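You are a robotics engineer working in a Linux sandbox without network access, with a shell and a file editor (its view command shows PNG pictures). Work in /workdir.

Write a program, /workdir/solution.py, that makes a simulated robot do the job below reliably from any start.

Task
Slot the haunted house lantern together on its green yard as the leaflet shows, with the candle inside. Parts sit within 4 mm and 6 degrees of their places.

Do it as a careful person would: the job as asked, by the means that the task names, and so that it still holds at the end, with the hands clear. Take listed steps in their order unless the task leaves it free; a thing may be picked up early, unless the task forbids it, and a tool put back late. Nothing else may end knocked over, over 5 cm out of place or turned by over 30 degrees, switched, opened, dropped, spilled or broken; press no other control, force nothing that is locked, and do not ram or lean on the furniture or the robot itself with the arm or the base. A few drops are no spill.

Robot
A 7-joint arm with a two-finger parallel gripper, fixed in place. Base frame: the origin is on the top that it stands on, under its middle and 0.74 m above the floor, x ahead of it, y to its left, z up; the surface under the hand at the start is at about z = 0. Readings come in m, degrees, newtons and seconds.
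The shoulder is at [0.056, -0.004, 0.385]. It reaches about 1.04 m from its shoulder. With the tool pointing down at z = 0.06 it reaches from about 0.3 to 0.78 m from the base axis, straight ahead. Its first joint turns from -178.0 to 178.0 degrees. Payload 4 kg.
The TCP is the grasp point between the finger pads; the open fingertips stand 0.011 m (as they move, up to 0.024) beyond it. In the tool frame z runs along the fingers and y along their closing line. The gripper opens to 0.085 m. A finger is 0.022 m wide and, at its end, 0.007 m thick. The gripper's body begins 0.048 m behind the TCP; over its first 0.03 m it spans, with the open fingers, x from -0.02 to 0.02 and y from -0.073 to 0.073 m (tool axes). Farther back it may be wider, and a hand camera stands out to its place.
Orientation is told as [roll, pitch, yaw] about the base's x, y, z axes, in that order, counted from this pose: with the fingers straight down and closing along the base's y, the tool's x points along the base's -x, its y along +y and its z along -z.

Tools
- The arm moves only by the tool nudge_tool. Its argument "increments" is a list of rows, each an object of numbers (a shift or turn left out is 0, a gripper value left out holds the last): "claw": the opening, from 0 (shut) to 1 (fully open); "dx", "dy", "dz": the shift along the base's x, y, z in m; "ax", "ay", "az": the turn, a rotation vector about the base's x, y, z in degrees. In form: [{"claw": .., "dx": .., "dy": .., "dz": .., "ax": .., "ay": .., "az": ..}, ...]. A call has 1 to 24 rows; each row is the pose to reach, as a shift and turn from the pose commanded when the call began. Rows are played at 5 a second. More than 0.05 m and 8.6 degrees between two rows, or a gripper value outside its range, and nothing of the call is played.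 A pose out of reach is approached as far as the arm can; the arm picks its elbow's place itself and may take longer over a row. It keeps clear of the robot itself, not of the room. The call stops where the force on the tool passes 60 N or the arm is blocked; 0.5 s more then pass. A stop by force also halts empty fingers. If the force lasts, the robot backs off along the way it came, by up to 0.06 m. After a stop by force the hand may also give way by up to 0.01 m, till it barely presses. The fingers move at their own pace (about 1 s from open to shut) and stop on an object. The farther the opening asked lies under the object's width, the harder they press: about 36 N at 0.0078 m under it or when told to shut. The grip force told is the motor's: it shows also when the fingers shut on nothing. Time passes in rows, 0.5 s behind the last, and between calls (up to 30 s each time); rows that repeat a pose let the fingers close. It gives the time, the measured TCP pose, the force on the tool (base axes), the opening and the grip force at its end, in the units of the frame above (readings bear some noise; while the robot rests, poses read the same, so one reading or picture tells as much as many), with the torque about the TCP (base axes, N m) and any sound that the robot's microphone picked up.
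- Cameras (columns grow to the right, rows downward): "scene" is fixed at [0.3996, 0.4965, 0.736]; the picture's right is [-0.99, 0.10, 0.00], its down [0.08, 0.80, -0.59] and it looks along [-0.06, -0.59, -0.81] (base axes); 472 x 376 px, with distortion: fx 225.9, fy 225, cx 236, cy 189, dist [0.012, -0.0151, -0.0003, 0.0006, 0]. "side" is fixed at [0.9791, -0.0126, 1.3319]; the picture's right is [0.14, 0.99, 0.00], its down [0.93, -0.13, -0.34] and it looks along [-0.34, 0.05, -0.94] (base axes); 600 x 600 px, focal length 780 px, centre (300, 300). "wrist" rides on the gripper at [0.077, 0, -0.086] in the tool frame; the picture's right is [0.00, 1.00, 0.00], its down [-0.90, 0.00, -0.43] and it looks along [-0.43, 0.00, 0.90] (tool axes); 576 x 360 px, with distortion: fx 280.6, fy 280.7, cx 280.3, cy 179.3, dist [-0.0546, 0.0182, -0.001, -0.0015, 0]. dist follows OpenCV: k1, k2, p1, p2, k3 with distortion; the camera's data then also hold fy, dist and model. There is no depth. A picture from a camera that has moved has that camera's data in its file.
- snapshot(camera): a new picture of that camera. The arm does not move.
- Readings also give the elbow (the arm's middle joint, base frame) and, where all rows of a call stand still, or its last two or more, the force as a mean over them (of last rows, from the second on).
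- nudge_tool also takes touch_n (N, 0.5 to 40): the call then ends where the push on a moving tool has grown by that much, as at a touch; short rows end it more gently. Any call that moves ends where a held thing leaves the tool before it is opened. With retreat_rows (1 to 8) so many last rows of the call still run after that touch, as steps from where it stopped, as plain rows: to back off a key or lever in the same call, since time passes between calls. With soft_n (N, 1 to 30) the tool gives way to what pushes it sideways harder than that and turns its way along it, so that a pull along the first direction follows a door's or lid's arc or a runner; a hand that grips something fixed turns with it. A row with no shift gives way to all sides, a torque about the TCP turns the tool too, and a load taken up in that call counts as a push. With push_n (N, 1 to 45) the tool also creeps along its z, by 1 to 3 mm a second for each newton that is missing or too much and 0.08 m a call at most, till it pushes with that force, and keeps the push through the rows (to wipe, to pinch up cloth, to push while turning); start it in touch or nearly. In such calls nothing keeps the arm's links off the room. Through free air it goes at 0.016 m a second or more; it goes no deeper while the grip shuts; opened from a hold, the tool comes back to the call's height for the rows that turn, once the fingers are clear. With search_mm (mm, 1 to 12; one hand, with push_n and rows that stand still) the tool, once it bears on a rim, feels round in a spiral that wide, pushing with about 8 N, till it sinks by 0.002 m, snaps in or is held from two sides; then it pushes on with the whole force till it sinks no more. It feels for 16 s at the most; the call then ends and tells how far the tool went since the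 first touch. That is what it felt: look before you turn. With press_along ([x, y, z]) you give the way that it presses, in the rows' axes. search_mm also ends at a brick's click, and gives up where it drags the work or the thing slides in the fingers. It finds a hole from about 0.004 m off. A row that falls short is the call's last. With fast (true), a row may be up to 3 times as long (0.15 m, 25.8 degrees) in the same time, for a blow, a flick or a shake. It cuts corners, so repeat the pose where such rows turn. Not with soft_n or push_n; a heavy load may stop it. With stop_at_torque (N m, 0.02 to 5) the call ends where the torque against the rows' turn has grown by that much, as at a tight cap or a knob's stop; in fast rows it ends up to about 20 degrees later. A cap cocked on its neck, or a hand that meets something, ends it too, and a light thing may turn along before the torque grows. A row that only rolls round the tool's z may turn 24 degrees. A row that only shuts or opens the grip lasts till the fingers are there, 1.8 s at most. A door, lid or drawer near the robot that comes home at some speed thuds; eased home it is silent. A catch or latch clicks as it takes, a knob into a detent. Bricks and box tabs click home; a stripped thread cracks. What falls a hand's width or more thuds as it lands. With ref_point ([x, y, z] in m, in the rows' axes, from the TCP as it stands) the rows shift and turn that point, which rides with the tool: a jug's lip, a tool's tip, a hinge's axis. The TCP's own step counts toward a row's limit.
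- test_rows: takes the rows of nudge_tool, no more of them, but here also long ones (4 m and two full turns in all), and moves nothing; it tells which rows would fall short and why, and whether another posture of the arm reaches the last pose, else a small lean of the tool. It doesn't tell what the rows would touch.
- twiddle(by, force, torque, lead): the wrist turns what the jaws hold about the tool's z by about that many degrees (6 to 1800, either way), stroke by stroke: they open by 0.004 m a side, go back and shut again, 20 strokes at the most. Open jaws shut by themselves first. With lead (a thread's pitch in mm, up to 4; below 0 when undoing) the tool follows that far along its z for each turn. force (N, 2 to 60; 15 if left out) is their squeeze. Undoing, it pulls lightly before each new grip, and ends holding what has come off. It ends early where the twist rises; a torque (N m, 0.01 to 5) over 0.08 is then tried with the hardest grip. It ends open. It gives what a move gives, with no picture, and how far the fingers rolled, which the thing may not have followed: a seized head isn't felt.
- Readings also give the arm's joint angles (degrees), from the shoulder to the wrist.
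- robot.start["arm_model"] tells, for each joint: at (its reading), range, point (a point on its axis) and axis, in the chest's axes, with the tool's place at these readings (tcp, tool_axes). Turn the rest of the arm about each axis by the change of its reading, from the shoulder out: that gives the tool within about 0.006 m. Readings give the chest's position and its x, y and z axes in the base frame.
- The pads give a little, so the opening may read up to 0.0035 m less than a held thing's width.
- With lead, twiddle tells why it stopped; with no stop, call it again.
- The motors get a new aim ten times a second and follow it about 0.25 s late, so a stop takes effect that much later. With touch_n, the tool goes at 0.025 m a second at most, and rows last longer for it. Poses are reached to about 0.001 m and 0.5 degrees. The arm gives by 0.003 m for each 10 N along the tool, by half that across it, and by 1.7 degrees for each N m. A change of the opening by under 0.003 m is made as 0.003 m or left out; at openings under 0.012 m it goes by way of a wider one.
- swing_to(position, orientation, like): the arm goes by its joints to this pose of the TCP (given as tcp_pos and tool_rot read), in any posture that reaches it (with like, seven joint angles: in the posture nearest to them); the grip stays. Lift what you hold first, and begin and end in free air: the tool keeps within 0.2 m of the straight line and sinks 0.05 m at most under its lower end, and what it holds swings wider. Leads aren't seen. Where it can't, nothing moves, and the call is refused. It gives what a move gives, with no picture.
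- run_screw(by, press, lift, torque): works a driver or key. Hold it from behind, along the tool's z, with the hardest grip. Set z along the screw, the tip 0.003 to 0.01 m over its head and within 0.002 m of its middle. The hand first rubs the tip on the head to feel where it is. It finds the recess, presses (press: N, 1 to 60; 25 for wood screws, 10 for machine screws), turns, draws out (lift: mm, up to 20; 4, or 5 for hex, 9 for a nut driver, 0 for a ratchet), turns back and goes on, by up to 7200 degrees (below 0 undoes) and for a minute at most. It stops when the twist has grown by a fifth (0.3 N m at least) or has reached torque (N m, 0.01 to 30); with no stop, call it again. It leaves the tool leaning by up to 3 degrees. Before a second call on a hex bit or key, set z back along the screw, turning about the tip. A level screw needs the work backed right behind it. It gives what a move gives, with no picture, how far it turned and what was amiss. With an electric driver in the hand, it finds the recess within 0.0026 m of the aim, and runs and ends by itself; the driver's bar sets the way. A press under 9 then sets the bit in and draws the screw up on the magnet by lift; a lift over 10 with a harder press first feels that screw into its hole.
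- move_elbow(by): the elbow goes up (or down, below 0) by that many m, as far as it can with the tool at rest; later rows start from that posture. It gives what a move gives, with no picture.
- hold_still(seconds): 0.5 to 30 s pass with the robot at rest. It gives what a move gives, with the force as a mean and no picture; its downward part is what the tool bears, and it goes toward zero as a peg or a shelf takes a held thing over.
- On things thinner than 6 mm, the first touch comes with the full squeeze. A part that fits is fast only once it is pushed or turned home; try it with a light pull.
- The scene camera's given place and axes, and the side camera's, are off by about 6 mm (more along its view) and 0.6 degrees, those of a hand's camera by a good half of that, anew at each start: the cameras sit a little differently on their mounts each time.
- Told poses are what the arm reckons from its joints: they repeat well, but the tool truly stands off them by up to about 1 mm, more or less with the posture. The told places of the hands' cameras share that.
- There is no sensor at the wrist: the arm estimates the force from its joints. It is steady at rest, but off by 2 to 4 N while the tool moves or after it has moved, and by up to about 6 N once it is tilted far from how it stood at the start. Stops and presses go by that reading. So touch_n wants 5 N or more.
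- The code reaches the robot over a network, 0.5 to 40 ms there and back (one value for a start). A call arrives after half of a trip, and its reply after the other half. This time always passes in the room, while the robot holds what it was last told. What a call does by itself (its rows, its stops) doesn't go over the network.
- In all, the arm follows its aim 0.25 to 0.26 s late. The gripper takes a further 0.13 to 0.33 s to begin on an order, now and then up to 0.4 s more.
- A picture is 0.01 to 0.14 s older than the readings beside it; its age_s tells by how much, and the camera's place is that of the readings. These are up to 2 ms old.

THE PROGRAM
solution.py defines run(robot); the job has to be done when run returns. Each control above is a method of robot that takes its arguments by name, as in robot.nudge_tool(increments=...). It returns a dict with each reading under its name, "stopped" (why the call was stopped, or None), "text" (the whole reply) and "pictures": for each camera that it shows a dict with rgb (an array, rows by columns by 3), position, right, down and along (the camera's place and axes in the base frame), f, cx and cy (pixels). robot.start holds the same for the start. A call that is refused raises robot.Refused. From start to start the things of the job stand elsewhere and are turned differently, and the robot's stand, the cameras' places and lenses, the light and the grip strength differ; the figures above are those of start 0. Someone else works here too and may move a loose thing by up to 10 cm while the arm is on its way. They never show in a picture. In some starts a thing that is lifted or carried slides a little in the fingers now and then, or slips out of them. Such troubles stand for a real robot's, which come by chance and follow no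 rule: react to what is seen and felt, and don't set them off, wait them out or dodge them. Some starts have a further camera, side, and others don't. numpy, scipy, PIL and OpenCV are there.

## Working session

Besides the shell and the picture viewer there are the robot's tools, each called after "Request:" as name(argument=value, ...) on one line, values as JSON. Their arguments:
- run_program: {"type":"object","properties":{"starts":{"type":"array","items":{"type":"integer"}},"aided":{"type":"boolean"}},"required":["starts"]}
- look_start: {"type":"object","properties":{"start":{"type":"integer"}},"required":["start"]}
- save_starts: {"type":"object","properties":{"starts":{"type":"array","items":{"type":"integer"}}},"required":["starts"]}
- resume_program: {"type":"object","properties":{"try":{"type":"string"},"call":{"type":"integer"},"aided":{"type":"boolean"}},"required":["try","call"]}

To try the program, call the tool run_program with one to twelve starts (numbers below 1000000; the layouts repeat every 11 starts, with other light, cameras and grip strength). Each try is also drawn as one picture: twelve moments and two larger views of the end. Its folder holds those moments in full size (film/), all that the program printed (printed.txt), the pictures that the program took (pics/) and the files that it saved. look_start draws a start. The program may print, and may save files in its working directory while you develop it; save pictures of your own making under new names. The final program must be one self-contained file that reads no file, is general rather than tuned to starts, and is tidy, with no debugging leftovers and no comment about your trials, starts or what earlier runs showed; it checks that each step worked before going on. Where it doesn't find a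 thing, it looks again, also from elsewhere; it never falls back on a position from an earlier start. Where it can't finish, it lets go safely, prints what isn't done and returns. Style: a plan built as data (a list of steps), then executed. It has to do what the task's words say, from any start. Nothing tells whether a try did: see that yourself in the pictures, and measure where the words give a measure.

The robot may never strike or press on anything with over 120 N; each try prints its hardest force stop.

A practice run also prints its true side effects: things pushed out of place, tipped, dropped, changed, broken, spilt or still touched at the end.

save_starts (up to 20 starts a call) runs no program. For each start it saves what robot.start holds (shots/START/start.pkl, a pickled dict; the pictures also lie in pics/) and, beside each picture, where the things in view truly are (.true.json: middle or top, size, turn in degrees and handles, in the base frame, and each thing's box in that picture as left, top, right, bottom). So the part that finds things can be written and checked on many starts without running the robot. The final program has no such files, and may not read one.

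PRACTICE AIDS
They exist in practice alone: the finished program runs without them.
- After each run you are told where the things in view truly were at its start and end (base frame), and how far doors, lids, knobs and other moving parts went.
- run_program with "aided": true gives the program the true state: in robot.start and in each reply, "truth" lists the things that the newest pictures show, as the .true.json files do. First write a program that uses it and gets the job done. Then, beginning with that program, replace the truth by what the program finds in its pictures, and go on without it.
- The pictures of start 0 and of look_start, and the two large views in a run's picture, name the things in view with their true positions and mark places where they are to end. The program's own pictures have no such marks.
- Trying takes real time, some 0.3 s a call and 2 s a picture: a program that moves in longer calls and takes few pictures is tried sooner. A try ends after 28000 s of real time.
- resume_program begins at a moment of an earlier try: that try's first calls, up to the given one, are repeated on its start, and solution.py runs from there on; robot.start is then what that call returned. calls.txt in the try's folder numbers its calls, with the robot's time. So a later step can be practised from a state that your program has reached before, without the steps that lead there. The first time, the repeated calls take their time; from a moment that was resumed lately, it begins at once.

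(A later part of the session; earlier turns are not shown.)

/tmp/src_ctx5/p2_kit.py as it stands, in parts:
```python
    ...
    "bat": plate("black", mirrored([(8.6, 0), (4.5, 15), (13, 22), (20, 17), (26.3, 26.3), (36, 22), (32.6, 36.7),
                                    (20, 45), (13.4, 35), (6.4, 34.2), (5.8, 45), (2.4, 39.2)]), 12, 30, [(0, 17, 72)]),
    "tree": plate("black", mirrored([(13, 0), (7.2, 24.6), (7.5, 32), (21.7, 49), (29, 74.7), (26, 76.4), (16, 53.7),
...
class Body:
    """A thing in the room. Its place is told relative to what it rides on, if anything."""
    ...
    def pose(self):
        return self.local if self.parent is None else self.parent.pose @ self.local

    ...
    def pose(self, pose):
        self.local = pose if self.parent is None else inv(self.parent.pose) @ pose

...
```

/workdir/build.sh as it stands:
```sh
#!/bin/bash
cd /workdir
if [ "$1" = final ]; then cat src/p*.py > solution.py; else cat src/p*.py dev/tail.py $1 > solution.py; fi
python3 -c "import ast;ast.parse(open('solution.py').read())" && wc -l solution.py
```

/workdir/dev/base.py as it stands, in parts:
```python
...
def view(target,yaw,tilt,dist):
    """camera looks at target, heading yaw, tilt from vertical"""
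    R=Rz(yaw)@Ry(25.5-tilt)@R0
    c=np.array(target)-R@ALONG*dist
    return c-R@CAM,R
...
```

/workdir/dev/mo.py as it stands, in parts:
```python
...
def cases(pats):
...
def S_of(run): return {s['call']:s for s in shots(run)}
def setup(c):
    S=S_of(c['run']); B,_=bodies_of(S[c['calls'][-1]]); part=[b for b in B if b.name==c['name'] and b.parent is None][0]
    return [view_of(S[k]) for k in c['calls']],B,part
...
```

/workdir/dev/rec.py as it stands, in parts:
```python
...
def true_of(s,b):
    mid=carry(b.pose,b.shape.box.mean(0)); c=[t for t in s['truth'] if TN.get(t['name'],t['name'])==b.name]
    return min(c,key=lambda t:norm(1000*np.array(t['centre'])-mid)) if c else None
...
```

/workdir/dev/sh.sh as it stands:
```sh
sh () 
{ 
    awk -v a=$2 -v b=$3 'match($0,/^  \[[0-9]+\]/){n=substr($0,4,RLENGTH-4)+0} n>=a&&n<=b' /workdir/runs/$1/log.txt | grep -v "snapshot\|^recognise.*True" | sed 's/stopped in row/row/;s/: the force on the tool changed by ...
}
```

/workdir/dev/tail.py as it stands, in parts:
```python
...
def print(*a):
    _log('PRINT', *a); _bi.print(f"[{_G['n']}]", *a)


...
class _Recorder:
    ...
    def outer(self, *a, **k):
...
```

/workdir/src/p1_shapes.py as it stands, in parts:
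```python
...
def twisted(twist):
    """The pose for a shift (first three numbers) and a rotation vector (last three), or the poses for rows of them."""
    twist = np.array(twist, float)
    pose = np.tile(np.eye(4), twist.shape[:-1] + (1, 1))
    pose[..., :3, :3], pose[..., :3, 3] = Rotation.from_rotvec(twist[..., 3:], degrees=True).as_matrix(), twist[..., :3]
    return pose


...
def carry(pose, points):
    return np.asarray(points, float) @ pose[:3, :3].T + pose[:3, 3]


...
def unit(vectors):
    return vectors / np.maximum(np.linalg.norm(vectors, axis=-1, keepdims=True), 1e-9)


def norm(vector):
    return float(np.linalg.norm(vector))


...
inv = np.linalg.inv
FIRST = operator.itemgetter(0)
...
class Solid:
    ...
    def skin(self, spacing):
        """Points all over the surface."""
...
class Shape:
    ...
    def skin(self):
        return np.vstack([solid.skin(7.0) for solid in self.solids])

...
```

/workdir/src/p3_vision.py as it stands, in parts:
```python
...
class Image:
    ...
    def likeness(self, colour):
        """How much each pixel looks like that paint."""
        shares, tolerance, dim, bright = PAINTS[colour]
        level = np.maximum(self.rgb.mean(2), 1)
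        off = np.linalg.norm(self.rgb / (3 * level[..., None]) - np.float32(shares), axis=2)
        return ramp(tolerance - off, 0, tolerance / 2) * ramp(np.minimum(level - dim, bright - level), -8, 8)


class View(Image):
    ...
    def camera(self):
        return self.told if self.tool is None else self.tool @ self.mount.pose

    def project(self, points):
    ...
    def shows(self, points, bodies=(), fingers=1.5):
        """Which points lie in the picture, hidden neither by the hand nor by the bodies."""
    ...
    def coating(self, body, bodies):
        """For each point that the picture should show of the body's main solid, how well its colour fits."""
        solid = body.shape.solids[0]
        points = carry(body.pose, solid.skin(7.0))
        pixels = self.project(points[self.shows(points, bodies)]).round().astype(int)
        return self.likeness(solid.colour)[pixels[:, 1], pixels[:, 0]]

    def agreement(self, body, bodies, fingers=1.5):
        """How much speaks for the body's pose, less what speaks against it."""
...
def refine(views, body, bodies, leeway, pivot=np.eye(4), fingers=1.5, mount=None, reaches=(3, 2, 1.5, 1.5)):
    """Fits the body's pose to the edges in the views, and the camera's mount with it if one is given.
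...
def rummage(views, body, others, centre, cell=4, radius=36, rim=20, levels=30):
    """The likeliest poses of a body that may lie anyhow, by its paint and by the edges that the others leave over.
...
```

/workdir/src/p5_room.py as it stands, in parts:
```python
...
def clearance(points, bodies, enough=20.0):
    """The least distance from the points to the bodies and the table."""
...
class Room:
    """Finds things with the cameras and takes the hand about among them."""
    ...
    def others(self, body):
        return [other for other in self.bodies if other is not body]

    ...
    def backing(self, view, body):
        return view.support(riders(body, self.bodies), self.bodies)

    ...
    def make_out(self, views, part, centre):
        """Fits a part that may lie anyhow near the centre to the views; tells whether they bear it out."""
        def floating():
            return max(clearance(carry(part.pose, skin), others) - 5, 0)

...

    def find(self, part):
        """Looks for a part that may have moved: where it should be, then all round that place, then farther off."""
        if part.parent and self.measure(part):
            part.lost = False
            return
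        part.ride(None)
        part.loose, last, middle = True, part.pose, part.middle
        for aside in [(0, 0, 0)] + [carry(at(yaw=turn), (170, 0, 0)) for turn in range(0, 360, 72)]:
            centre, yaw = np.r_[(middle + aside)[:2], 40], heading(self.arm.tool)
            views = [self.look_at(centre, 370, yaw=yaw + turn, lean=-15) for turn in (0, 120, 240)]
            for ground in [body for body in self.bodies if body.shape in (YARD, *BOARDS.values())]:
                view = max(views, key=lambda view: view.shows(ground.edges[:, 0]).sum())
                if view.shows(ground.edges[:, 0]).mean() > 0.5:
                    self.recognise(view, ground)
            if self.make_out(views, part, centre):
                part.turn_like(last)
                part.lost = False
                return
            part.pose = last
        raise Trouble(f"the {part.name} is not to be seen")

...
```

```bash
cd /workdir; python3 - <<'E'
def sub(f,a,b):
    s=open(f).read(); assert s.count(a)==1,(f,a,s.count(a)); open(f,'w').write(s.replace(a,b))
sub('src/p3_vision.py','''        """For each point that the picture should show of the body's main solid, how well its colour fits."""
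        solid = body.shape.solids[0]
        points = carry(body.pose, solid.skin(7.0))
        pixels = self.project(points[self.shows(points, bodies)]).round().astype(int)
        return self.likeness(solid.colour)[pixels[:, 1], pixels[:, 0]]
''','''        """The share of what the picture should show of the body that has the body's paint."""
        points = carry(body.pose, body.shape.skin)
        columns, rows = self.project(points[self.shows(points, bodies)]).round().astype(int).T
        colours = {solid.colour for solid in body.shape.solids} - {"wood"}
        return sum(self.likeness(colour)[rows, columns].sum() for colour in colours) / max(len(rows), 1)
''')
s=open('src/p5_room.py').read(); a=s.index('        def floating():'); b=s.index('    def find(self')
s=s[:a]+'''        def misfit():
            """By how much the part floats or is sunk into other things, and much more if it has the wrong colour."""
            apart = clearance(carry(part.pose, part.shape.skin), pierced)
            return max(apart - 5, -2 - apart, 0) + 10 * (max(view.coating(part, self.bodies) for view in views) < 0.12)

        def fitted(pose):
            part.pose = pose
            refine(views, part, self.bodies, (6, 6, 6, 8, 8, 8), part.axes, reaches=(5, 4, 3, 2, 1.5))
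            return sum(view.agreement(part, self.bodies) for view in views) - 10 * misfit(), part.pose

        pierced = [Body(body.name, body.shape.pierced, body.pose) for body in self.others(part)]
        part.pose = max(map(fitted, [part.pose] + rummage(views, part, self.others(part), centre)), key=FIRST)[1]
        nearby = [part.pose @ part.axes @ twisted(12 * way * axis) @ inv(part.axes)
                  for axis in np.eye(6)[3:] for way in (-1, 1)]
        part.pose = max(map(fitted, [part.pose] + nearby), key=FIRST)[1]
        return misfit() < 2 and np.mean([self.backing(view, part) for view in views]) > 0.55

'''+s[b:]
open('src/p5_room.py','w').write(s)
E
./build.sh dev/slip.py; awk 'length>120{print FILENAME": "FNR}' src/*.py; cd dev; export OMP_NUM_THREADS=1 OPENBLAS_NUM_THREADS=1; cat > mo2.py <<'E'
exec(open('/workdir/dev/mo.py').read().split("if __name__")[0])
import multiprocessing as mp
C=cases(['012*','013*','014*','017*'])
def one(i):
    c=C[i]; V,B,part=setup(c); room=Room.__new__(Room); room.bodies=B; t0=time.time()
    # centre: where the three views' aim points meet
    A=sum(np.eye(3)-np.outer(d,d) for d in [v.camera[:3,:3]@unit(np.array([0,-.2,1])) for v in V]); b=sum((np.eye(3)-np.outer(d,d))@v.camera[:3,3] for v in V for d in [v.camera[:3,:3]@unit(np.array([0,-.2,1]))])
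    centre=np.linalg.solve(A,b); ok=room.make_out(V,part,centre); t=true_of(S_of(c['run'])[c['calls'][-1]],part)
    tc=1000*np.array(t['centre']) if t else np.zeros(3)
    print(i,c['run'],c['name'],'was',c['ok'],round(c['err']),'now',ok,round(norm(tc-part.middle)),'off-centre',round(norm((tc-centre)[:2])),'tilt',t and t['tilt'],round(np.degrees(np.arccos(part.pose[2,2]))),np.round([room.backing(v,part) for v in V],2),np.round([v.coating(part,B) for v in V],2),round(time.time()-t0),flush=True)
if __name__=='__main__':
    if sys.argv[1]=='list':
        print(' '.join(f"{i}:{c['run'][2]}_{c['run'][9:]}:{c['name'][:4]}:{int(c['ok'])}:{c['err']:.0f}" for i,c in enumerate(C) if c['err']>3 or not c['ok']))
    else:
        with mp.Pool(2) as p: p.map(one,[int(a) for a in sys.argv[1:]],1)
E
python3 mo2.py list
```

```text
1810 solution.pyTraceback (most recent call last):
  File "/workdir/dev/mo2.py", line 1, in <module>
    exec(open('/workdir/dev/mo.py').read().split("if __name__")[0])
    ~~~~^^^^^^^^^^^^^^^^^^^^^^^^^^^^^^^^^^^^^^^^^^^^^^^^^^^^^^^^^^^
  File "<string>", line 1
    exec(open('/workdir/dev/d3.py').read().split("
                                                 ^
SyntaxError: unterminated string literal (detected at line 1)
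```

```bash
cd /workdir/dev; export OMP_NUM_THREADS=1 OPENBLAS_NUM_THREADS=1; sed -i '1s|.*|exec(open("/workdir/dev/rec.py").read())|' mo.py; python3 mo2.py list
```

```text
15:2_7:narr:1:15 22:3_11:grav:0:239 23:3_11:grav:0:286 24:3_11:grav:0:295 25:3_11:grav:0:194 39:3_14:narr:0:16 40:3_14:narr:0:81 41:3_14:narr:1:290 42:3_14:narr:1:337 43:3_14:narr:0:371 44:3_14:narr:1:323 45:3_14:narr:0:298 46:3_14:narr:0:295 47:3_14:narr:0:401 48:3_14:narr:1:311 59:4_13:bat:0:328 76:4_17:fenc:0:196 77:4_17:fenc:0:141 78:4_17:fenc:0:233 79:4_17:fenc:0:7 80:4_17:fenc:0:18 81:4_17:fenc:0:194 83:4_18:narr:0:83 91:7_1003:roun:0:9 92:7_1003:roun:0:75 93:7_1003:roun:0:284 94:7_1003:roun:1:296 95:7_1003:roun:0:384 96:7_1003:roun:0:297 97:7_1003:roun:1:480 98:7_1003:roun:0:507 99:7_1003:roun:0:335 100:7_1003:roun:0:526 101:7_1003:roun:0:516 102:7_1003:roun:0:415 103:7_1003:roun:0:318 104:7_1003:roun:0:507 105:7_1003:roun:0:335 106:7_1003:roun:0:510 107:7_1003:roun:0:504 108:7_1003:roun:0:415 109:7_1003:roun:0:410 110:7_1003:roun:1:501 111:7_1003:roun:1:524 112:7_1003:roun:0:540 113:7_1003:roun:0:443 114:7_1003:roun:0:551 115:7_1005:door:0:9 116:7_1005:door:0:308 117:7_1005:door:0:285 118:7_1005:door:0:215 119:7_1005:door:0:12 120:7_1005:door:0:10 121:7_1005:door:0:22 122:7_1005:door:0:63 123:7_1005:door:0:182 124:7_1005:door:0:312 125:7_1005:door:0:2 126:7_1005:door:0:7 127:7_1005:door:0:6 128:7_1005:door:0:63 129:7_1005:door:0:174 130:7_1005:door:0:219 131:7_1005:door:0:9 132:7_1005:door:0:8 133:7_1005:door:0:18 134:7_1005:door:0:45 135:7_1005:door:0:188 136:7_1005:door:0:216 137:7_1005:door:0:34 138:7_1005:door:0:11 139:7_1005:door:0:6 140:7_1005:door:0:64 141:7_1005:door:0:198 142:7_1005:door:0:284 143:7_1005:door:0:17 144:7_1005:door:0:8 145:7_1005:door:0:3 146:7_1005:door:0:63 147:7_1005:door:0:194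 148:7_1005:door:0:281 149:7_1005:door:0:7 150:7_1005:door:0:15 151:7_1005:door:0:6 152:7_1005:door:0:48 153:7_1005:door:0:207 154:7_1005:door:0:278 155:7_1005:door:0:28 156:7_1005:door:0:8 164:7_15:bat:0:403 165:7_15:bat:0:252 166:7_15:bat:0:318 167:7_15:bat:0:417 168:7_15:bat:0:325 172:7_15:bat:0:326
```

```bash
cd /workdir/dev; export OMP_NUM_THREADS=1 OPENBLAS_NUM_THREADS=1; python3 mo2.py 15 22 39 41 59 76 91 94 115 164 165 166 172 83 2>&1 | cut -c1-170
```

```text
22 013_start11 gravestone was False 239 now False 237 off-centre 116 tilt 0 158 [0.07 0.11 0.15] [0.   0.56 0.46] 49
15 012_start7 narrow wall was True 15 now True 1 off-centre 9 tilt 0 0 [1.   0.7  0.92] [0.77 0.69 0.66] 52
39 013_start14 narrow wall was False 16 now True 1 off-centre 9 tilt 14 14 [0.82 0.83 0.54] [0.62 0.66 0.57] 59
41 013_start14 narrow wall was True 290 now False 11 off-centre 165 tilt 14 14 [0.21 0.18 0.62] [0.68 0.69 0.41] 57
59 014_start13 bat was False 328 now False 330 off-centre 243 tilt 90 37 [0.   0.07 0.14] [0.   0.03 0.24] 50
76 014_start17 fence was False 196 now True 1 off-centre 9 tilt 29 29 [0.81 0.83 0.78] [0.72 0.41 0.52] 54
91 017_start1003 round-window wall was False 9 now True 0 off-centre 100 tilt 58 58 [0.82 0.9  0.72] [0.51 0.62 0.64] 54
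94 017_start1003 round-window wall was True 296 now False 296 off-centre 241 tilt 58 27 [0.47 0.62 0.47] [0. 0. 0.] 57
164 017_start15 bat was False 403 now False 400 off-centre 221 tilt 90 84 [0.1  0.18 0.  ] [0.26 0.01 0.  ] 49
115 017_start1005 door wall was False 9 now True 1 off-centre 64 tilt 27 27 [0.71 0.87 0.89] [0.69 0.59 0.71] 64
165 017_start15 bat was False 252 now False 242 off-centre 251 tilt 90 18 [0.   0.22 0.15] [0.   0.54 0.3 ] 47
166 017_start15 bat was False 318 now False 333 off-centre 380 tilt 90 9 [0.08 0.22 0.62] [0.84 0.11 0.11] 46
172 017_start15 bat was False 326 now False 326 off-centre 226 tilt 90 70 [0.03 0.33 0.39] [0.7  0.21 0.14] 48
83 014_start18 narrow wall was False 83 now False 83 off-centre 221 tilt 90 138 [0.02 0.37 0.33] [0.01 0.16 0.16] 53
```

```bash
cd /workdir; source dev/sh.sh; sh 017_start15 228 262 150 | cut -c1-150; echo; sh 017_start15 268 297 150 | grep -v "^make_out\|^find"
```

```text
 [229] nudge 20 t=626 p=[342.7 109.3 289.7] r=[0.3, -19.9, -147.8] w=34.1 q=[ 26 22 3 106 2 72 8] 
 [230] nudge 20 t=631 p=[379.3 31.9 290.4] r=[0.0, -19.7, 98.1] w=34.1 q=[ 11 16 28 118 -29 61 -48] 
 [231] nudge 3 t=632 p=[382.1 24.2 289.9] r=[-0.2, -20.1, 87.0] w=34.1 q=[ 10 14 30 121 -32 58 -54] 
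 [233] nudge 20 t=637 p=[481.3 163.6 290.1] r=[0.1, -20.0, -158.8] w=34.1 q=[24 40 6 74 -3 86 3] 
 [234] nudge 2 t=638 p=[485.3 170.2 290. ] r=[-0.1, -20.0, -153.0] w=34.1 q=[25 41 4 72 -1 87 6] 
make_out bat True [ 391.4 60.1 22.7 35.1 -107.7 -106.4] [0.77 0.78 0.7 ] TRUE-est [-0.1 0.5 -0.4] yaw -23.7 tilt 90/91 
find bat [391.43 60.13 22.69 -87.5 -28.52 27.54] TRUE-est [ 0.1 -0.5 -0.4] yaw -23.7 tilt 90/91 
== bat grip [ -0. -15. 19. 58. 58. -76.] w=72 seat fittings board [-60. -75. 3. -0.] final=False 
 [236] nudge 1 t=669 p=[485.3 170.1 290.1] r=[-0.1, -20.0, -153.1] w=85.1 q=[25 41 4 72 -1 87 6] 
 [237] nudge 20 t=674 p=[369.6 89.3 96.1] r=[0.7, -15.8, -54.5] w=85.1 q=[ 41 40 14 135 62 8 34] 
 [238] nudge 14 {'touch_n': 9} t=677 p=[380.5 76.2 37.4] r=[0.2, -15.9, -54.4] w=85.1 q=[ 51 56 32 134 60 -11 34] 
 [239] nudge 1 t=679 p=[379.8 75.7 38.5] r=[0.2, -15.8, -54.4] w=71.9 q=[ 51 55 32 134 60 -11 34] 
 [240] nudge 5 t=680 p=[380.2 75.7 60.7] r=[0.4, -15.7, -54.5] w=71.9 q=[ 48 50 27 134 63 -6 33] 
 [241] nudge 20 t=685 p=[465. 516.4 59.2] r=[0.2, -15.0, -3.0] w=70.8 q=[ 47 67 -24 67 48 50 89] 
 [242] nudge 3 t=686 p=[470.6 545.9 56.9] r=[0.2, -14.8, 0.5] w=70.8 q=[ 48 70 -25 60 47 53 95] 
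held bat [-0.4 0.9 0.8 1.9 -0.6 -2.2] TRUE-est [ 0.6 -0.2 -0.3] yaw 87.5 tilt 89/90
 [244] nudge 4 {'touch_n': 7.0} t=688 p=[470.4 546.5 51. ] r=[2.4, -14.4, -1.1] w=70.8 q=[ 47 70 -25 62 47 50 93] 
held bat [-0. 0.6 0.4 1.6 -1. -2.4] TRUE-est [0.7 0.2 0. ] yaw -9.2 tilt 89/90
 [246] nudge 6 {'touch_n': 7.0} t=691 p=[470.5 546.4 41.4] r=[2.1, -14.1, -1.0] w=70.8 q=[ 47 71 -25 61 47 50 94] 
 [247] nudge 20 {'touch_n': 7.0} t=692 p=[470.7 546.6 39.6] r=[2.0, -14.1, -0.9] w=70.8 q=[ 47 71 -25 61 47 50 94] STOP row 7 touch
 [248] nudge 20 {'touch_n': 7.0} t=694 p=[470.7 546.3 39.7] r=[2.3, -13.7, -1.5] w=70.8 q=[ 47 71 -25 60 47 50 94] STOP row 6 touch
press bat 0.8
 [249] nudge 1 t=696 p=[470.6 546.2 39.3] r=[2.3, -13.7, -1.5] w=85.1 q=[ 47 71 -25 61 47 50 94] 
 [250] nudge 6 t=697 p=[456.2 543.9 97.3] r=[2.3, -13.7, -1.5] w=85.1 q=[ 47 65 -27 64 45 53 94] 
 [251] nudge 4 t=699 p=[478.4 550.4 150.6] r=[-0.1, -10.1, -1.0] w=85.1 q=[ 46 66 -31 50 40 67 105] 
measure bat True [-56.93 -75.89 2.98 -88.24 -6.39 5.73] back=0.92 TRUE-est [ 0.1 0.4 -0. ] yaw 19.0 tilt 90/88
find bat [490.83 550.09 23.02 -63.58 -74.42 75.9 ] TRUE-est [ 0.1 0.4 -0. ] yaw 19.0 tilt 90/88 
sits bat False
== bat grip [ -0. -16. 20. 35. -35. 85.] w=72 seat roof [ 0. 0. 72. -0.] final=True 
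 [253] nudge 1 t=701 p=[478.3 550.4 150.4] r=[-0.1, -10.1, -1.0] w=85.1 q=[ 46 66 -30 50 40 67 105] 
 [254] nudge 20 t=705 p=[446.6 543.7 107.9] r=[0.0, -3.7, -114.9] w=85.1 q=[ 50 70 -15 42 16 73 4] 
 [255] nudge 20 t=710 p=[430.8 540.7 83.9] r=[-0.5, 43.3, -171.8] w=85.1 q=[ 94 68 39 88 20 16 -93] 
sight bat True back=0.72 TRUE-est [ 0.7 0.4 -0.7] yaw 18.6 tilt 90/88
 [257] nudge 14 {'touch_n': 9} t=714 p=[470.5 546.3 40. ] r=[-0.4, 43.2, -171.3] w=85.1 q=[ 89 74 38 82 20 13 -92] 
 [258] nudge 1 t=715 p=[471.1 546.7 40.3] r=[-0.5, 43.3, -171.3] w=71.9 q=[ 89 74 38 82 20 13 -92] 
 [259] nudge 5 t=717 p=[471.1 546.5 63.4] r=[-0.5, 43.3, -171.3] w=71.9 q=[ 89 72 38 83 20 14 -91] 
 [260] nudge 20 t=718 p=[470.8 546.4 65.2] r=[-0.5, 36.5, -171.3] w=14.1 q=[ 81 67 28 80 21 19 -83] STOP row 2: the held thing left the tool; the comm
PRINT Step 7, bat: row 2: the held thing left the tool; the commanded pose is now the measured one.
 [261] nudge 1 t=720 p=[470.9 546.4 64.7] r=[-0.5, 36.6, -171.3] w=85.1 q=[ 81 67 28 80 21 19 -83] 
 [262] nudge 5 {'touch_n': 15} t=722 p=[470.8 546.6 105.5] r=[-0.5, 36.6, -171.3] w=85.1 q=[ 81 62 27 81 21 22 -81] 

 [268] nudge 20 t=740 p=[378.2 496.2 290.4] r=[-0.3, -20.0, -135.8] w=85.1 q=[ 55 64 -1 23 -3 112 -12] 
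 [269] nudge 20 t=745 p=[424.3 472.4 290.2] r=[0.0, -20.1, 109.0] w=85.1 q=[ 48 38 10 77 -29 60 -98] 
 [270] nudge 8 t=747 p=[432.4 451.7 289.7] r=[-0.2, -20.0, 69.1] w=85.1 q=[ 62 32 24 91 -30 44 -135] 
== bat grip [ -0. -17. 19. 47. 47. -81.] w=72 seat fittings board [-60. -75. 3. -0.] final=False 
 [272] nudge 1 t=778 p=[432.5 451.7 289.5] r=[-0.2, -20.0, 69.1] w=85.1 q=[ 62 32 24 91 -30 44 -135] 
 [273] nudge 20 t=783 p=[434. 488.1 218.2] r=[0.9, -25.6, -176.6] w=85.1 q=[ 44 72 -4 22 -13 106 -44] 
 [274] nudge 20 t=788 p=[433.8 521.4 140.5] r=[1.5, -31.3, -61.8] w=85.1 q=[66 78 2 23 23 97 52] 
 [275] nudge 15 t=791 p=[434.4 545.3 86.9] r=[2.4, -35.2, 12.1] w=85.1 q=[73 59 10 88 61 23 68] 
 [276] nudge 14 {'touch_n': 9} t=795 p=[467.5 555. 38.2] r=[2.4, -35.2, 12.1] w=85.1 q=[70 66 10 81 61 21 69] 
 [277] nudge 1 t=796 p=[467.7 555. 40.4] r=[2.2, -35.3, 12.1] w=71.9 q=[70 66 10 81 61 21 69] 
 [278] nudge 5 t=799 p=[467.6 554.4 60.3] r=[2.3, -35.2, 12.0] w=71.9 q=[69 64 8 82 61 23 71] 
 [279] nudge 6 t=800 p=[470.9 546.7 59.7] r=[0.3, -30.1, 0.7] w=71.9 q=[64 66 -2 70 48 39 79] 
held bat [ 3.2 0.8 0.7 1.5 -1.7 -1.1] TRUE-est [-0.2 -0.9 -1.9] yaw 41.1 tilt 85/92
 [281] nudge 4 {'touch_n': 7.0} t=802 p=[473. 545.6 53.1] r=[2.3, -28.4, -0.3] w=71.9 q=[62 66 -3 72 48 37 79] 
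held bat [ 3.2 0.8 0.7 1.4 -1.9 -1.2] TRUE-est [-0.6 -0.6 -1.3] yaw -29.9 tilt 83/90
 [283] nudge 5 {'touch_n': 7.0} t=804 p=[474.1 546.3 44.3] r=[2.0, -28.1, -0.1] w=71.9 q=[62 67 -3 70 48 37 80] 
 [284] nudge 20 {'touch_n': 7.0} t=807 p=[473.4 546.4 40.3] r=[1.9, -28.0, -0.1] w=71.9 q=[62 68 -3 70 48 37 80] STOP row 8 touch
 [285] nudge 20 {'touch_n': 7.0} t=808 p=[473.2 546.3 40.3] r=[1.9, -28.0, -0.1] w=71.9 q=[62 68 -3 70 48 37 80] STOP row 6 touch
press bat -1.5
 [286] nudge 1 t=809 p=[474.5 546.1 40. ] r=[1.8, -28.0, -0.1] w=85.1 q=[62 68 -3 70 48 37 80] 
 [287] nudge 6 t=811 p=[445.6 544.1 93.5] r=[2.0, -28.1, -0.1] w=85.1 q=[63 61 -4 75 48 40 79] 
 [288] nudge 6 t=813 p=[478.8 550. 150.3] r=[0.3, -9.7, 0.8] w=85.1 q=[ 48 64 -22 51 31 64 110] 
measure bat True [-59.82 -77. 2.79 -88.48 0.27 0.6 ] back=0.89 TRUE-est [ 0. 0.3 -0.4] yaw -19.9 tilt 90/88
sits bat False
== bat grip [ -0. -16. 20. 35. -35. 85.] w=72 seat roof [ 0. 0. 72. -0.] final=True 
 [290] nudge 1 t=815 p=[478.6 550.1 150.4] r=[0.3, -9.8, 0.8] w=85.1 q=[ 48 64 -22 51 31 64 110] 
 [291] nudge 20 t=819 p=[449.5 548.1 111.2] r=[0.3, -4.0, -111.7] w=85.1 q=[53 71 -7 39 8 74 10] 
 [292] nudge 20 t=824 p=[430.7 546.9 83.4] r=[0.7, 38.1, -178.8] w=85.1 q=[ 90 68 36 78 8 29 -84] 
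 [293] nudge 2 t=825 p=[431. 546.8 83.2] r=[1.1, 43.5, -178.5] w=85.1 q=[ 95 72 41 79 9 28 -89] 
sight bat True back=0.71 TRUE-est [ 0.5 0.3 -1. ] yaw -20.1 tilt 90/88
 [295] nudge 14 {'touch_n': 9} t=829 p=[472.1 546.9 39.4] r=[1.1, 43.5, -178.5] w=85.1 q=[ 90 77 41 74 8 26 -88] 
 [296] nudge 1 t=831 p=[470.9 552. 50.6] r=[-0.2, 44.1, -179.0] w=0.0 q=[ 91 76 41 75 8 25 -88] STOP row 1: the held thing left the tool; the commande
PRINT Step 7, bat: the part is not in the fingers.
 [297] nudge 1 t=834 p=[470.9 551.7 50.2] r=[-0.2, 44.1, -179.0] w=85.1 q=[ 91 76 41 75 8 25 -88] 
```

```bash
cd /workdir; sed -i 's/\[(0, 17, 72)\])/[(0, 23, 72)])/' src/p2_kit.py; ./build.sh dev/slip.py; grep -c "(0, 23, 72)" solution.py
```

```text
1810 solution.py
1
```

Request:
run_program(starts=[15,1003,1005,1007,1008,1009], aided=true)

```text
start 15: the program ran to its end; ended at 2123 s after 428 calls; force stops 0; side effects: none; picture: runs/018_start15/film.png
truly, at the start (base frame, m): lantern yard middle [0.362, 0.313, 0.011], turned 86.0 degrees; round-window wall middle [0.296, 0.1, 0.055], turned 91.0 degrees; narrow wall middle [0.299, -0.015, 0.055], turned 91.0 degrees; narrow wall middle [0.383, 0.666, 0.055], turned 91.0 degrees; door wall middle [0.36, 0.101, 0.055], turned 91.0 degrees; rooftop bat middle [0.424, 0.102, 0.035], turned 91.0 degrees; bare tree middle [0.317, 0.665, 0.069], turned 91.0 degrees; gravestone middle [0.448, 0.666, 0.036], turned 91.0 degrees; gravestone middle [0.427, -0.013, 0.036], turned 91.0 degrees; picket fence middle [0.363, -0.014, 0.034], turned 91.0 degrees; picket fence middle [0.488, 0.104, 0.034], turned 91.0 degrees; battery candle middle [0.49, 0.552, 0.05], turned 91.0 degrees; tower roof middle [0.355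, 0.555, 0.06], turned 91.0 degrees; lantern leaflet middle [0.09, 0.364, 0.133], turned 96.0 degrees; lantern fittings board middle [0.415, 0.606, 0.01], turned 91.0 degrees
truly, at the end (base frame, m): lantern yard middle [0.362, 0.313, 0.011], turned 86.0 degrees; round-window wall middle [0.291, 0.318, 0.057], turned 86.0 degrees; narrow wall middle [0.355, -0.038, 0.054], turned 37.0 degrees; narrow wall middle [0.383, 0.666, 0.055], turned 91.0 degrees; door wall middle [0.36, 0.101, 0.055], turned 91.0 degrees; rooftop bat middle [0.424, 0.102, 0.035], turned 91.0 degrees; bare tree middle [0.317, 0.665, 0.069], turned 91.0 degrees; gravestone middle [0.448, 0.666, 0.036], turned 91.0 degrees; gravestone middle [0.427, -0.013, 0.036], turned 91.0 degrees; picket fence middle [0.364, -0.014, 0.034], turned 91.0 degrees; picket fence middle [0.488, 0.104, 0.034], turned 91.0 degrees; battery candle middle [0.326, 0.315, 0.036], turned 32.0 degrees; tower roof middle [0.355, 0.555, 0.06], turned 91.0 degrees; lantern parts board middle [0.394, 0.047, 0.01], turned 91.0 degrees
[83] Step 4, narrow wall: the arm fell short of where it was sent.
[131] Step 4, narrow wall: the narrow wall is not to be seen.
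[180] Step 4, narrow wall: the narrow wall is not to be seen.
[229] Step 4, narrow wall: the narrow wall is not to be seen.
[278] Step 4, narrow wall: the narrow wall is not to be seen.
[327] Step 4, narrow wall: the narrow wall is not to be seen.
[378] Step 4, narrow wall: the narrow wall is not to be seen.
[427] Step 4, narrow wall: the narrow wall is not to be seen.
[428] Stopped: the narrow wall could not be put in its place. Not in place: narrow wall (step 4), narrow wall (step 4), door wall (step 5), roof (step 6), bat (step 7), tree (step 8), gravestone (step 9), gravestone (step 9), fence (step 10), fence (step 10).

start 1003: the program ran to its end; ended at 1052 s after 429 calls; force stops 0; side effects: none; picture: runs/018_start1003/film.png
truly, at the start (base frame, m): lantern yard middle [0.41, 0.33, 0.011], turned 90.0 degrees; round-window wall middle [0.334, 0.12, 0.055], turned 89.0 degrees; narrow wall middle [0.331, 0.005, 0.055], turned 89.0 degrees; narrow wall middle [0.383, 0.664, 0.055], turned 83.0 degrees; door wall middle [0.398, 0.118, 0.055], turned 89.0 degrees; rooftop bat middle [0.462, 0.117, 0.035], turned 89.0 degrees; bare tree middle [0.318, 0.672, 0.069], turned 83.0 degrees; gravestone middle [0.448, 0.657, 0.036], turned 83.0 degrees; gravestone middle [0.459, 0.002, 0.036], turned 89.0 degrees; picket fence middle [0.395, 0.003, 0.034], turned 89.0 degrees; picket fence middle [0.526, 0.115, 0.034], turned 89.0 degrees; battery candle middle [0.474, 0.538, 0.05], turned 83.0 degrees; tower roof middle [0.341, 0.558, 0.06], turned 83.0 degrees; lantern parts board middle [0.429, 0.063, 0.01], turned 89.0 degrees
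truly, at the end (base frame, m): lantern yard middle [0.41, 0.33, 0.011], turned 90.0 degrees; round-window wall middle [0.339, 0.33, 0.057], turned 90.0 degrees; narrow wall middle [0.375, 0.284, 0.057], turned 180.0 degrees; narrow wall middle [0.375, 0.375, 0.057], turned 180.0 degrees; door wall middle [0.411, 0.33, 0.057], turned 90.0 degrees; rooftop bat middle [0.375, 0.329, 0.194], turned 93.0 degrees; bare tree middle [0.37, 0.422, 0.071], turned -90.0 degrees; gravestone middle [0.425, 0.242, 0.038], turned 90.0 degrees; gravestone middle [0.36, 0.236, 0.038], turned 90.0 degrees; picket fence middle [0.488, 0.4, 0.036], turned 90.0 degrees; picket fence middle [0.488, 0.26, 0.036], turned 90.0 degrees; battery candle middle [0.375, 0.33, 0.036], turned 104.0 degrees; tower roof middle [0.375, 0.329, 0.139], turned 91.0 degrees; lantern parts board middle [0.429, 0.063, 0.01], turned 89.0 degrees; lantern leaflet middle [0.069, 0.382, 0.133], turned 107.0 degrees; lantern fittings board middle [0.407, 0.602, 0.01], turned 83.0 degrees
[42] Step 2, candle: the arm fell short of where it was sent.
[209] Step 6, roof: the arm fell short of where it was sent.
[264] Step 8, tree: the arm fell short of where it was sent.
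[280] Step 8, tree: the part did not come out.
[300] Step 8, tree: the arm fell short of where it was sent.
[429] The lantern is built.

start 1005: the program ran to its end; ended at 775 s after 335 calls; force stops 0; side effects: none; picture: runs/018_start1005/film.png
truly, at the start (base frame, m): lantern yard middle [0.362, 0.313, 0.011], turned 86.0 degrees; round-window wall middle [0.296, 0.1, 0.055], turned 91.0 degrees; narrow wall middle [0.299, -0.015, 0.055], turned 91.0 degrees; narrow wall middle [0.383, 0.666, 0.055], turned 91.0 degrees; door wall middle [0.36, 0.101, 0.055], turned 91.0 degrees; rooftop bat middle [0.424, 0.102, 0.035], turned 91.0 degrees; bare tree middle [0.317, 0.665, 0.069], turned 91.0 degrees; gravestone middle [0.448, 0.666, 0.036], turned 91.0 degrees; gravestone middle [0.427, -0.013, 0.036], turned 91.0 degrees; picket fence middle [0.363, -0.014, 0.034], turned 91.0 degrees; picket fence middle [0.488, 0.104, 0.034], turned 91.0 degrees; battery candle middle [0.49, 0.552, 0.05], turned 91.0 degrees; tower roof middle [0.355, 0.555, 0.06], turned 91.0 degrees; lantern parts board middle [0.394, 0.047, 0.01], turned 91.0 degrees
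truly, at the end (base frame, m): lantern yard middle [0.362, 0.313, 0.011], turned 86.0 degrees; round-window wall middle [0.291, 0.318, 0.057], turned 86.0 degrees; narrow wall middle [0.324, 0.27, 0.057], turned 176.0 degrees; narrow wall middle [0.33, 0.36, 0.057], turned 176.0 degrees; door wall middle [0.363, 0.313, 0.057], turned 86.0 degrees; rooftop bat middle [0.327, 0.315, 0.194], turned 86.0 degrees; bare tree middle [0.328, 0.407, 0.071], turned -94.0 degrees; gravestone middle [0.371, 0.224, 0.038], turned 86.0 degrees; gravestone middle [0.306, 0.222, 0.038], turned 86.0 degrees; picket fence middle [0.444, 0.378, 0.036], turned 86.0 degrees; picket fence middle [0.435, 0.238, 0.036], turned 86.0 degrees; battery candle middle [0.327, 0.316, 0.036], turned 87.0 degrees; tower roof middle [0.327, 0.315, 0.139], turned 87.0 degrees; lantern leaflet middle [0.09, 0.364, 0.133], turned 96.0 degrees; lantern parts board middle [0.394, 0.047, 0.01], turned 91.0 degrees; lantern fittings board middle [0.415, 0.607, 0.01], turned 91.0 degrees
[131] Step 6, roof: the arm fell short of where it was sent.
[227] Step 9, gravestone: the arm fell short of where it was sent.
[266] Step 10, fence: the arm fell short of where it was sent.
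[335] The lantern is built.

start 1007: the program ran to its end; ended at 907 s after 371 calls; force stops 0; side effects: none; picture: runs/018_start1007/film.png
truly, at the start (base frame, m): lantern yard middle [0.526, 0.034, 0.011], turned 51.0 degrees; round-window wall middle [0.302, -0.056, 0.055], turned 46.0 degrees; narrow wall middle [0.222, -0.139, 0.055], turned 46.0 degrees; narrow wall middle [0.745, 0.279, 0.055], turned 45.0 degrees; door wall middle [0.348, -0.1, 0.055], turned 46.0 degrees; rooftop bat middle [0.394, -0.144, 0.035], turned 46.0 degrees; bare tree middle [0.698, 0.326, 0.069], turned 45.0 degrees; gravestone middle [0.79, 0.233, 0.036], turned 45.0 degrees; gravestone middle [0.315, -0.227, 0.036], turned 46.0 degrees; picket fence middle [0.268, -0.183, 0.034], turned 46.0 degrees; picket fence middle [0.44, -0.188, 0.034], turned 46.0 degrees; battery candle middle [0.737, 0.124, 0.05], turned 45.0 degrees; tower roof middle [0.646, 0.223, 0.06], turned 45.0 degrees; lantern leaflet middle [0.278, 0.234, 0.133], turned 43.0 degrees
truly, at the end (base frame, m): lantern yard middle [0.526, 0.034, 0.011], turned 51.0 degrees; round-window wall middle [0.471, 0.078, 0.057], turned 51.0 degrees; narrow wall middle [0.471, 0.02, 0.057], turned -38.0 degrees; narrow wall middle [0.527, 0.091, 0.057], turned 142.0 degrees; door wall middle [0.527, 0.033, 0.057], turned 52.0 degrees; rooftop bat middle [0.5, 0.056, 0.194], turned 51.0 degrees; bare tree middle [0.553, 0.13, 0.071], turned -128.0 degrees; gravestone middle [0.483, -0.044, 0.038], turned 52.0 degrees; gravestone middle [0.428, -0.008, 0.038], turned 52.0 degrees; picket fence middle [0.631, 0.039, 0.036], turned 52.0 degrees; picket fence middle [0.544, -0.07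, 0.036], turned 51.0 degrees; battery candle middle [0.499, 0.055, 0.036], turned 51.0 degrees; tower roof middle [0.499, 0.056, 0.139], turned 52.0 degrees; lantern parts board middle [0.334, -0.162, 0.01], turned 46.0 degrees; lantern leaflet middle [0.27, 0.243, 0.133], turned 46.0 degrees; lantern fittings board middle [0.724, 0.216, 0.01], turned 45.0 degrees
[146] Step 7, bat: the arm fell short of where it was sent.
[182] Step 8, tree: the arm fell short of where it was sent.
[261] Step 9, gravestone: the arm fell short of where it was sent.
[371] The lantern is built.

start 1008: the program ran to its end; ended at 796 s after 317 calls; force stops 0; side effects: none; picture: runs/018_start1008/film.png
truly, at the start (base frame, m): lantern yard middle [0.494, 0.014, 0.011], turned 49.0 degrees; round-window wall middle [0.297, -0.091, 0.055], turned 46.0 degrees; narrow wall middle [0.217, -0.174, 0.055], turned 46.0 degrees; narrow wall middle [0.742, 0.276, 0.055], turned 48.0 degrees; door wall middle [0.343, -0.136, 0.055], turned 46.0 degrees; rooftop bat middle [0.389, -0.18, 0.035], turned 46.0 degrees; bare tree middle [0.693, 0.321, 0.069], turned 48.0 degrees; gravestone middle [0.791, 0.233, 0.036], turned 48.0 degrees; gravestone middle [0.309, -0.263, 0.036], turned 46.0 degrees; picket fence middle [0.263, -0.219, 0.034], turned 46.0 degrees; picket fence middle [0.435, -0.225, 0.034], turned 46.0 degrees; battery candle middle [0.743, 0.121, 0.05], turned 48.0 degrees; tower roof middle [0.646, 0.215, 0.06], turned 48.0 degrees; lantern leaflet middle [0.284, 0.226, 0.133], turned 33.0 degrees
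truly, at the end (base frame, m): lantern yard middle [0.494, 0.014, 0.011], turned 49.0 degrees; round-window wall middle [0.441, 0.061, 0.057], turned 48.0 degrees; narrow wall middle [0.438, 0.004, 0.057], turned 138.0 degrees; narrow wall middle [0.497, 0.071, 0.057], turned 139.0 degrees; door wall middle [0.495, 0.013, 0.057], turned 48.0 degrees; rooftop bat middle [0.468, 0.038, 0.194], turned 49.0 degrees; bare tree middle [0.524, 0.109, 0.071], turned -131.0 degrees; gravestone middle [0.447, -0.062, 0.038], turned 49.0 degrees; gravestone middle [0.394, -0.023, 0.038], turned 49.0 degrees; picket fence middle [0.599, 0.015, 0.036], turned 49.0 degrees; picket fence middle [0.506, -0.09, 0.036], turned 49.0 degrees; battery candle middle [0.468, 0.037, 0.036], turned 48.0 degrees; tower roof middle [0.468, 0.038, 0.139], turned 49.0 degrees; lantern parts board middle [0.329, -0.198, 0.01], turned 46.0 degrees; lantern leaflet middle [0.284, 0.226, 0.133], turned 33.0 degrees
[117] Step 5, door wall: the arm fell short of where it was sent.
[228] Step 9, gravestone: the arm fell short of where it was sent.
[267] Step 10, fence: the arm fell short of where it was sent.
[317] The lantern is built.

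start 1009: the program ran to its end; ended at 751 s after 225 calls; force stops 0; side effects: none; picture: runs/018_start1009/film.png
truly, at the start (base frame, m): lantern yard middle [0.513, 0.036, 0.011], turned 56.0 degrees; round-window wall middle [0.298, -0.075, 0.055], turned 41.0 degrees; narrow wall middle [0.211, -0.15, 0.055], turned 41.0 degrees; narrow wall middle [0.745, 0.279, 0.055], turned 45.0 degrees; door wall middle [0.34, -0.123, 0.055], turned 41.0 degrees; rooftop bat middle [0.382, -0.171, 0.035], turned 41.0 degrees; bare tree middle [0.698, 0.326, 0.069], turned 45.0 degrees; gravestone middle [0.791, 0.233, 0.036], turned 45.0 degrees; gravestone middle [0.296, -0.247, 0.036], turned 41.0 degrees; picket fence middle [0.254, -0.198, 0.034], turned 41.0 degrees; picket fence middle [0.424, -0.219, 0.034], turned 41.0 degrees; battery candle middle [0.738, 0.124, 0.05], turned 45.0 degrees; tower roof middle [0.646, 0.223, 0.06], turned 45.0 degrees; lantern leaflet middle [0.322, 0.285, 0.133], turned 58.0 degrees; lantern fittings board middle [0.724, 0.216, 0.01], turned 45.0 degrees
truly, at the end (base frame, m): lantern yard middle [0.513, 0.036, 0.011], turned 56.0 degrees; round-window wall middle [0.455, 0.075, 0.057], turned -124.0 degrees; narrow wall middle [0.331, -0.005, 0.019], turned 12.0 degrees; narrow wall middle [0.745, 0.279, 0.055], turned 45.0 degrees; door wall middle [0.34, -0.123, 0.055], turned 41.0 degrees; rooftop bat middle [0.382, -0.171, 0.035], turned 41.0 degrees; bare tree middle [0.698, 0.326, 0.069], turned 45.0 degrees; gravestone middle [0.791, 0.233, 0.036], turned 45.0 degrees; gravestone middle [0.296, -0.247, 0.036], turned 41.0 degrees; picket fence middle [0.254, -0.198, 0.034], turned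 41.0 degrees; picket fence middle [0.424, -0.219, 0.034], turned 41.0 degrees; battery candle middle [0.485, 0.055, 0.036], turned 56.0 degrees; tower roof middle [0.646, 0.223, 0.06], turned 45.0 degrees; lantern leaflet middle [0.322, 0.288, 0.133], turned 58.0 degrees; lantern parts board middle [0.321, -0.183, 0.01], turned 41.0 degrees; lantern fittings board middle [0.724, 0.216, 0.01], turned 45.0 degrees
[57] Step 3, round-window wall: the arm fell short of where it was sent.
[115] Step 4, narrow wall: the arm fell short of where it was sent.
[130] Step 4, narrow wall: stopped in row 15: the arm was blocked (hand on something outside); the commanded pose is now the measured one.
[146] Step 4, narrow wall: stopped in row 15: the arm was blocked (hand on something outside); the commanded pose is now the measured one.
[162] Step 4, narrow wall: stopped in row 15: the arm was blocked (hand on something outside); the commanded pose is now the measured one.
[177] Step 4, narrow wall: stopped in row 16: the arm was blocked (hand on something outside); the commanded pose is now the measured one.
[193] Step 4, narrow wall: stopped in row 15: the arm was blocked (hand on something outside); the commanded pose is now the measured one.
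[209] Step 4, narrow wall: stopped in row 15: the arm was blocked (hand on something outside); the commanded pose is now the measured one.
[224] Step 4, narrow wall: stopped in row 16: the arm was blocked (hand on something outside); the commanded pose is now the measured one.
[225] Stopped: the narrow wall could not be put in its place. Not in place: narrow wall (step 4), narrow wall (step 4), door wall (step 5), roof (step 6), bat (step 7), tree (step 8), gravestone (step 9), gravestone (step 9), fence (step 10), fence (step 10).
```

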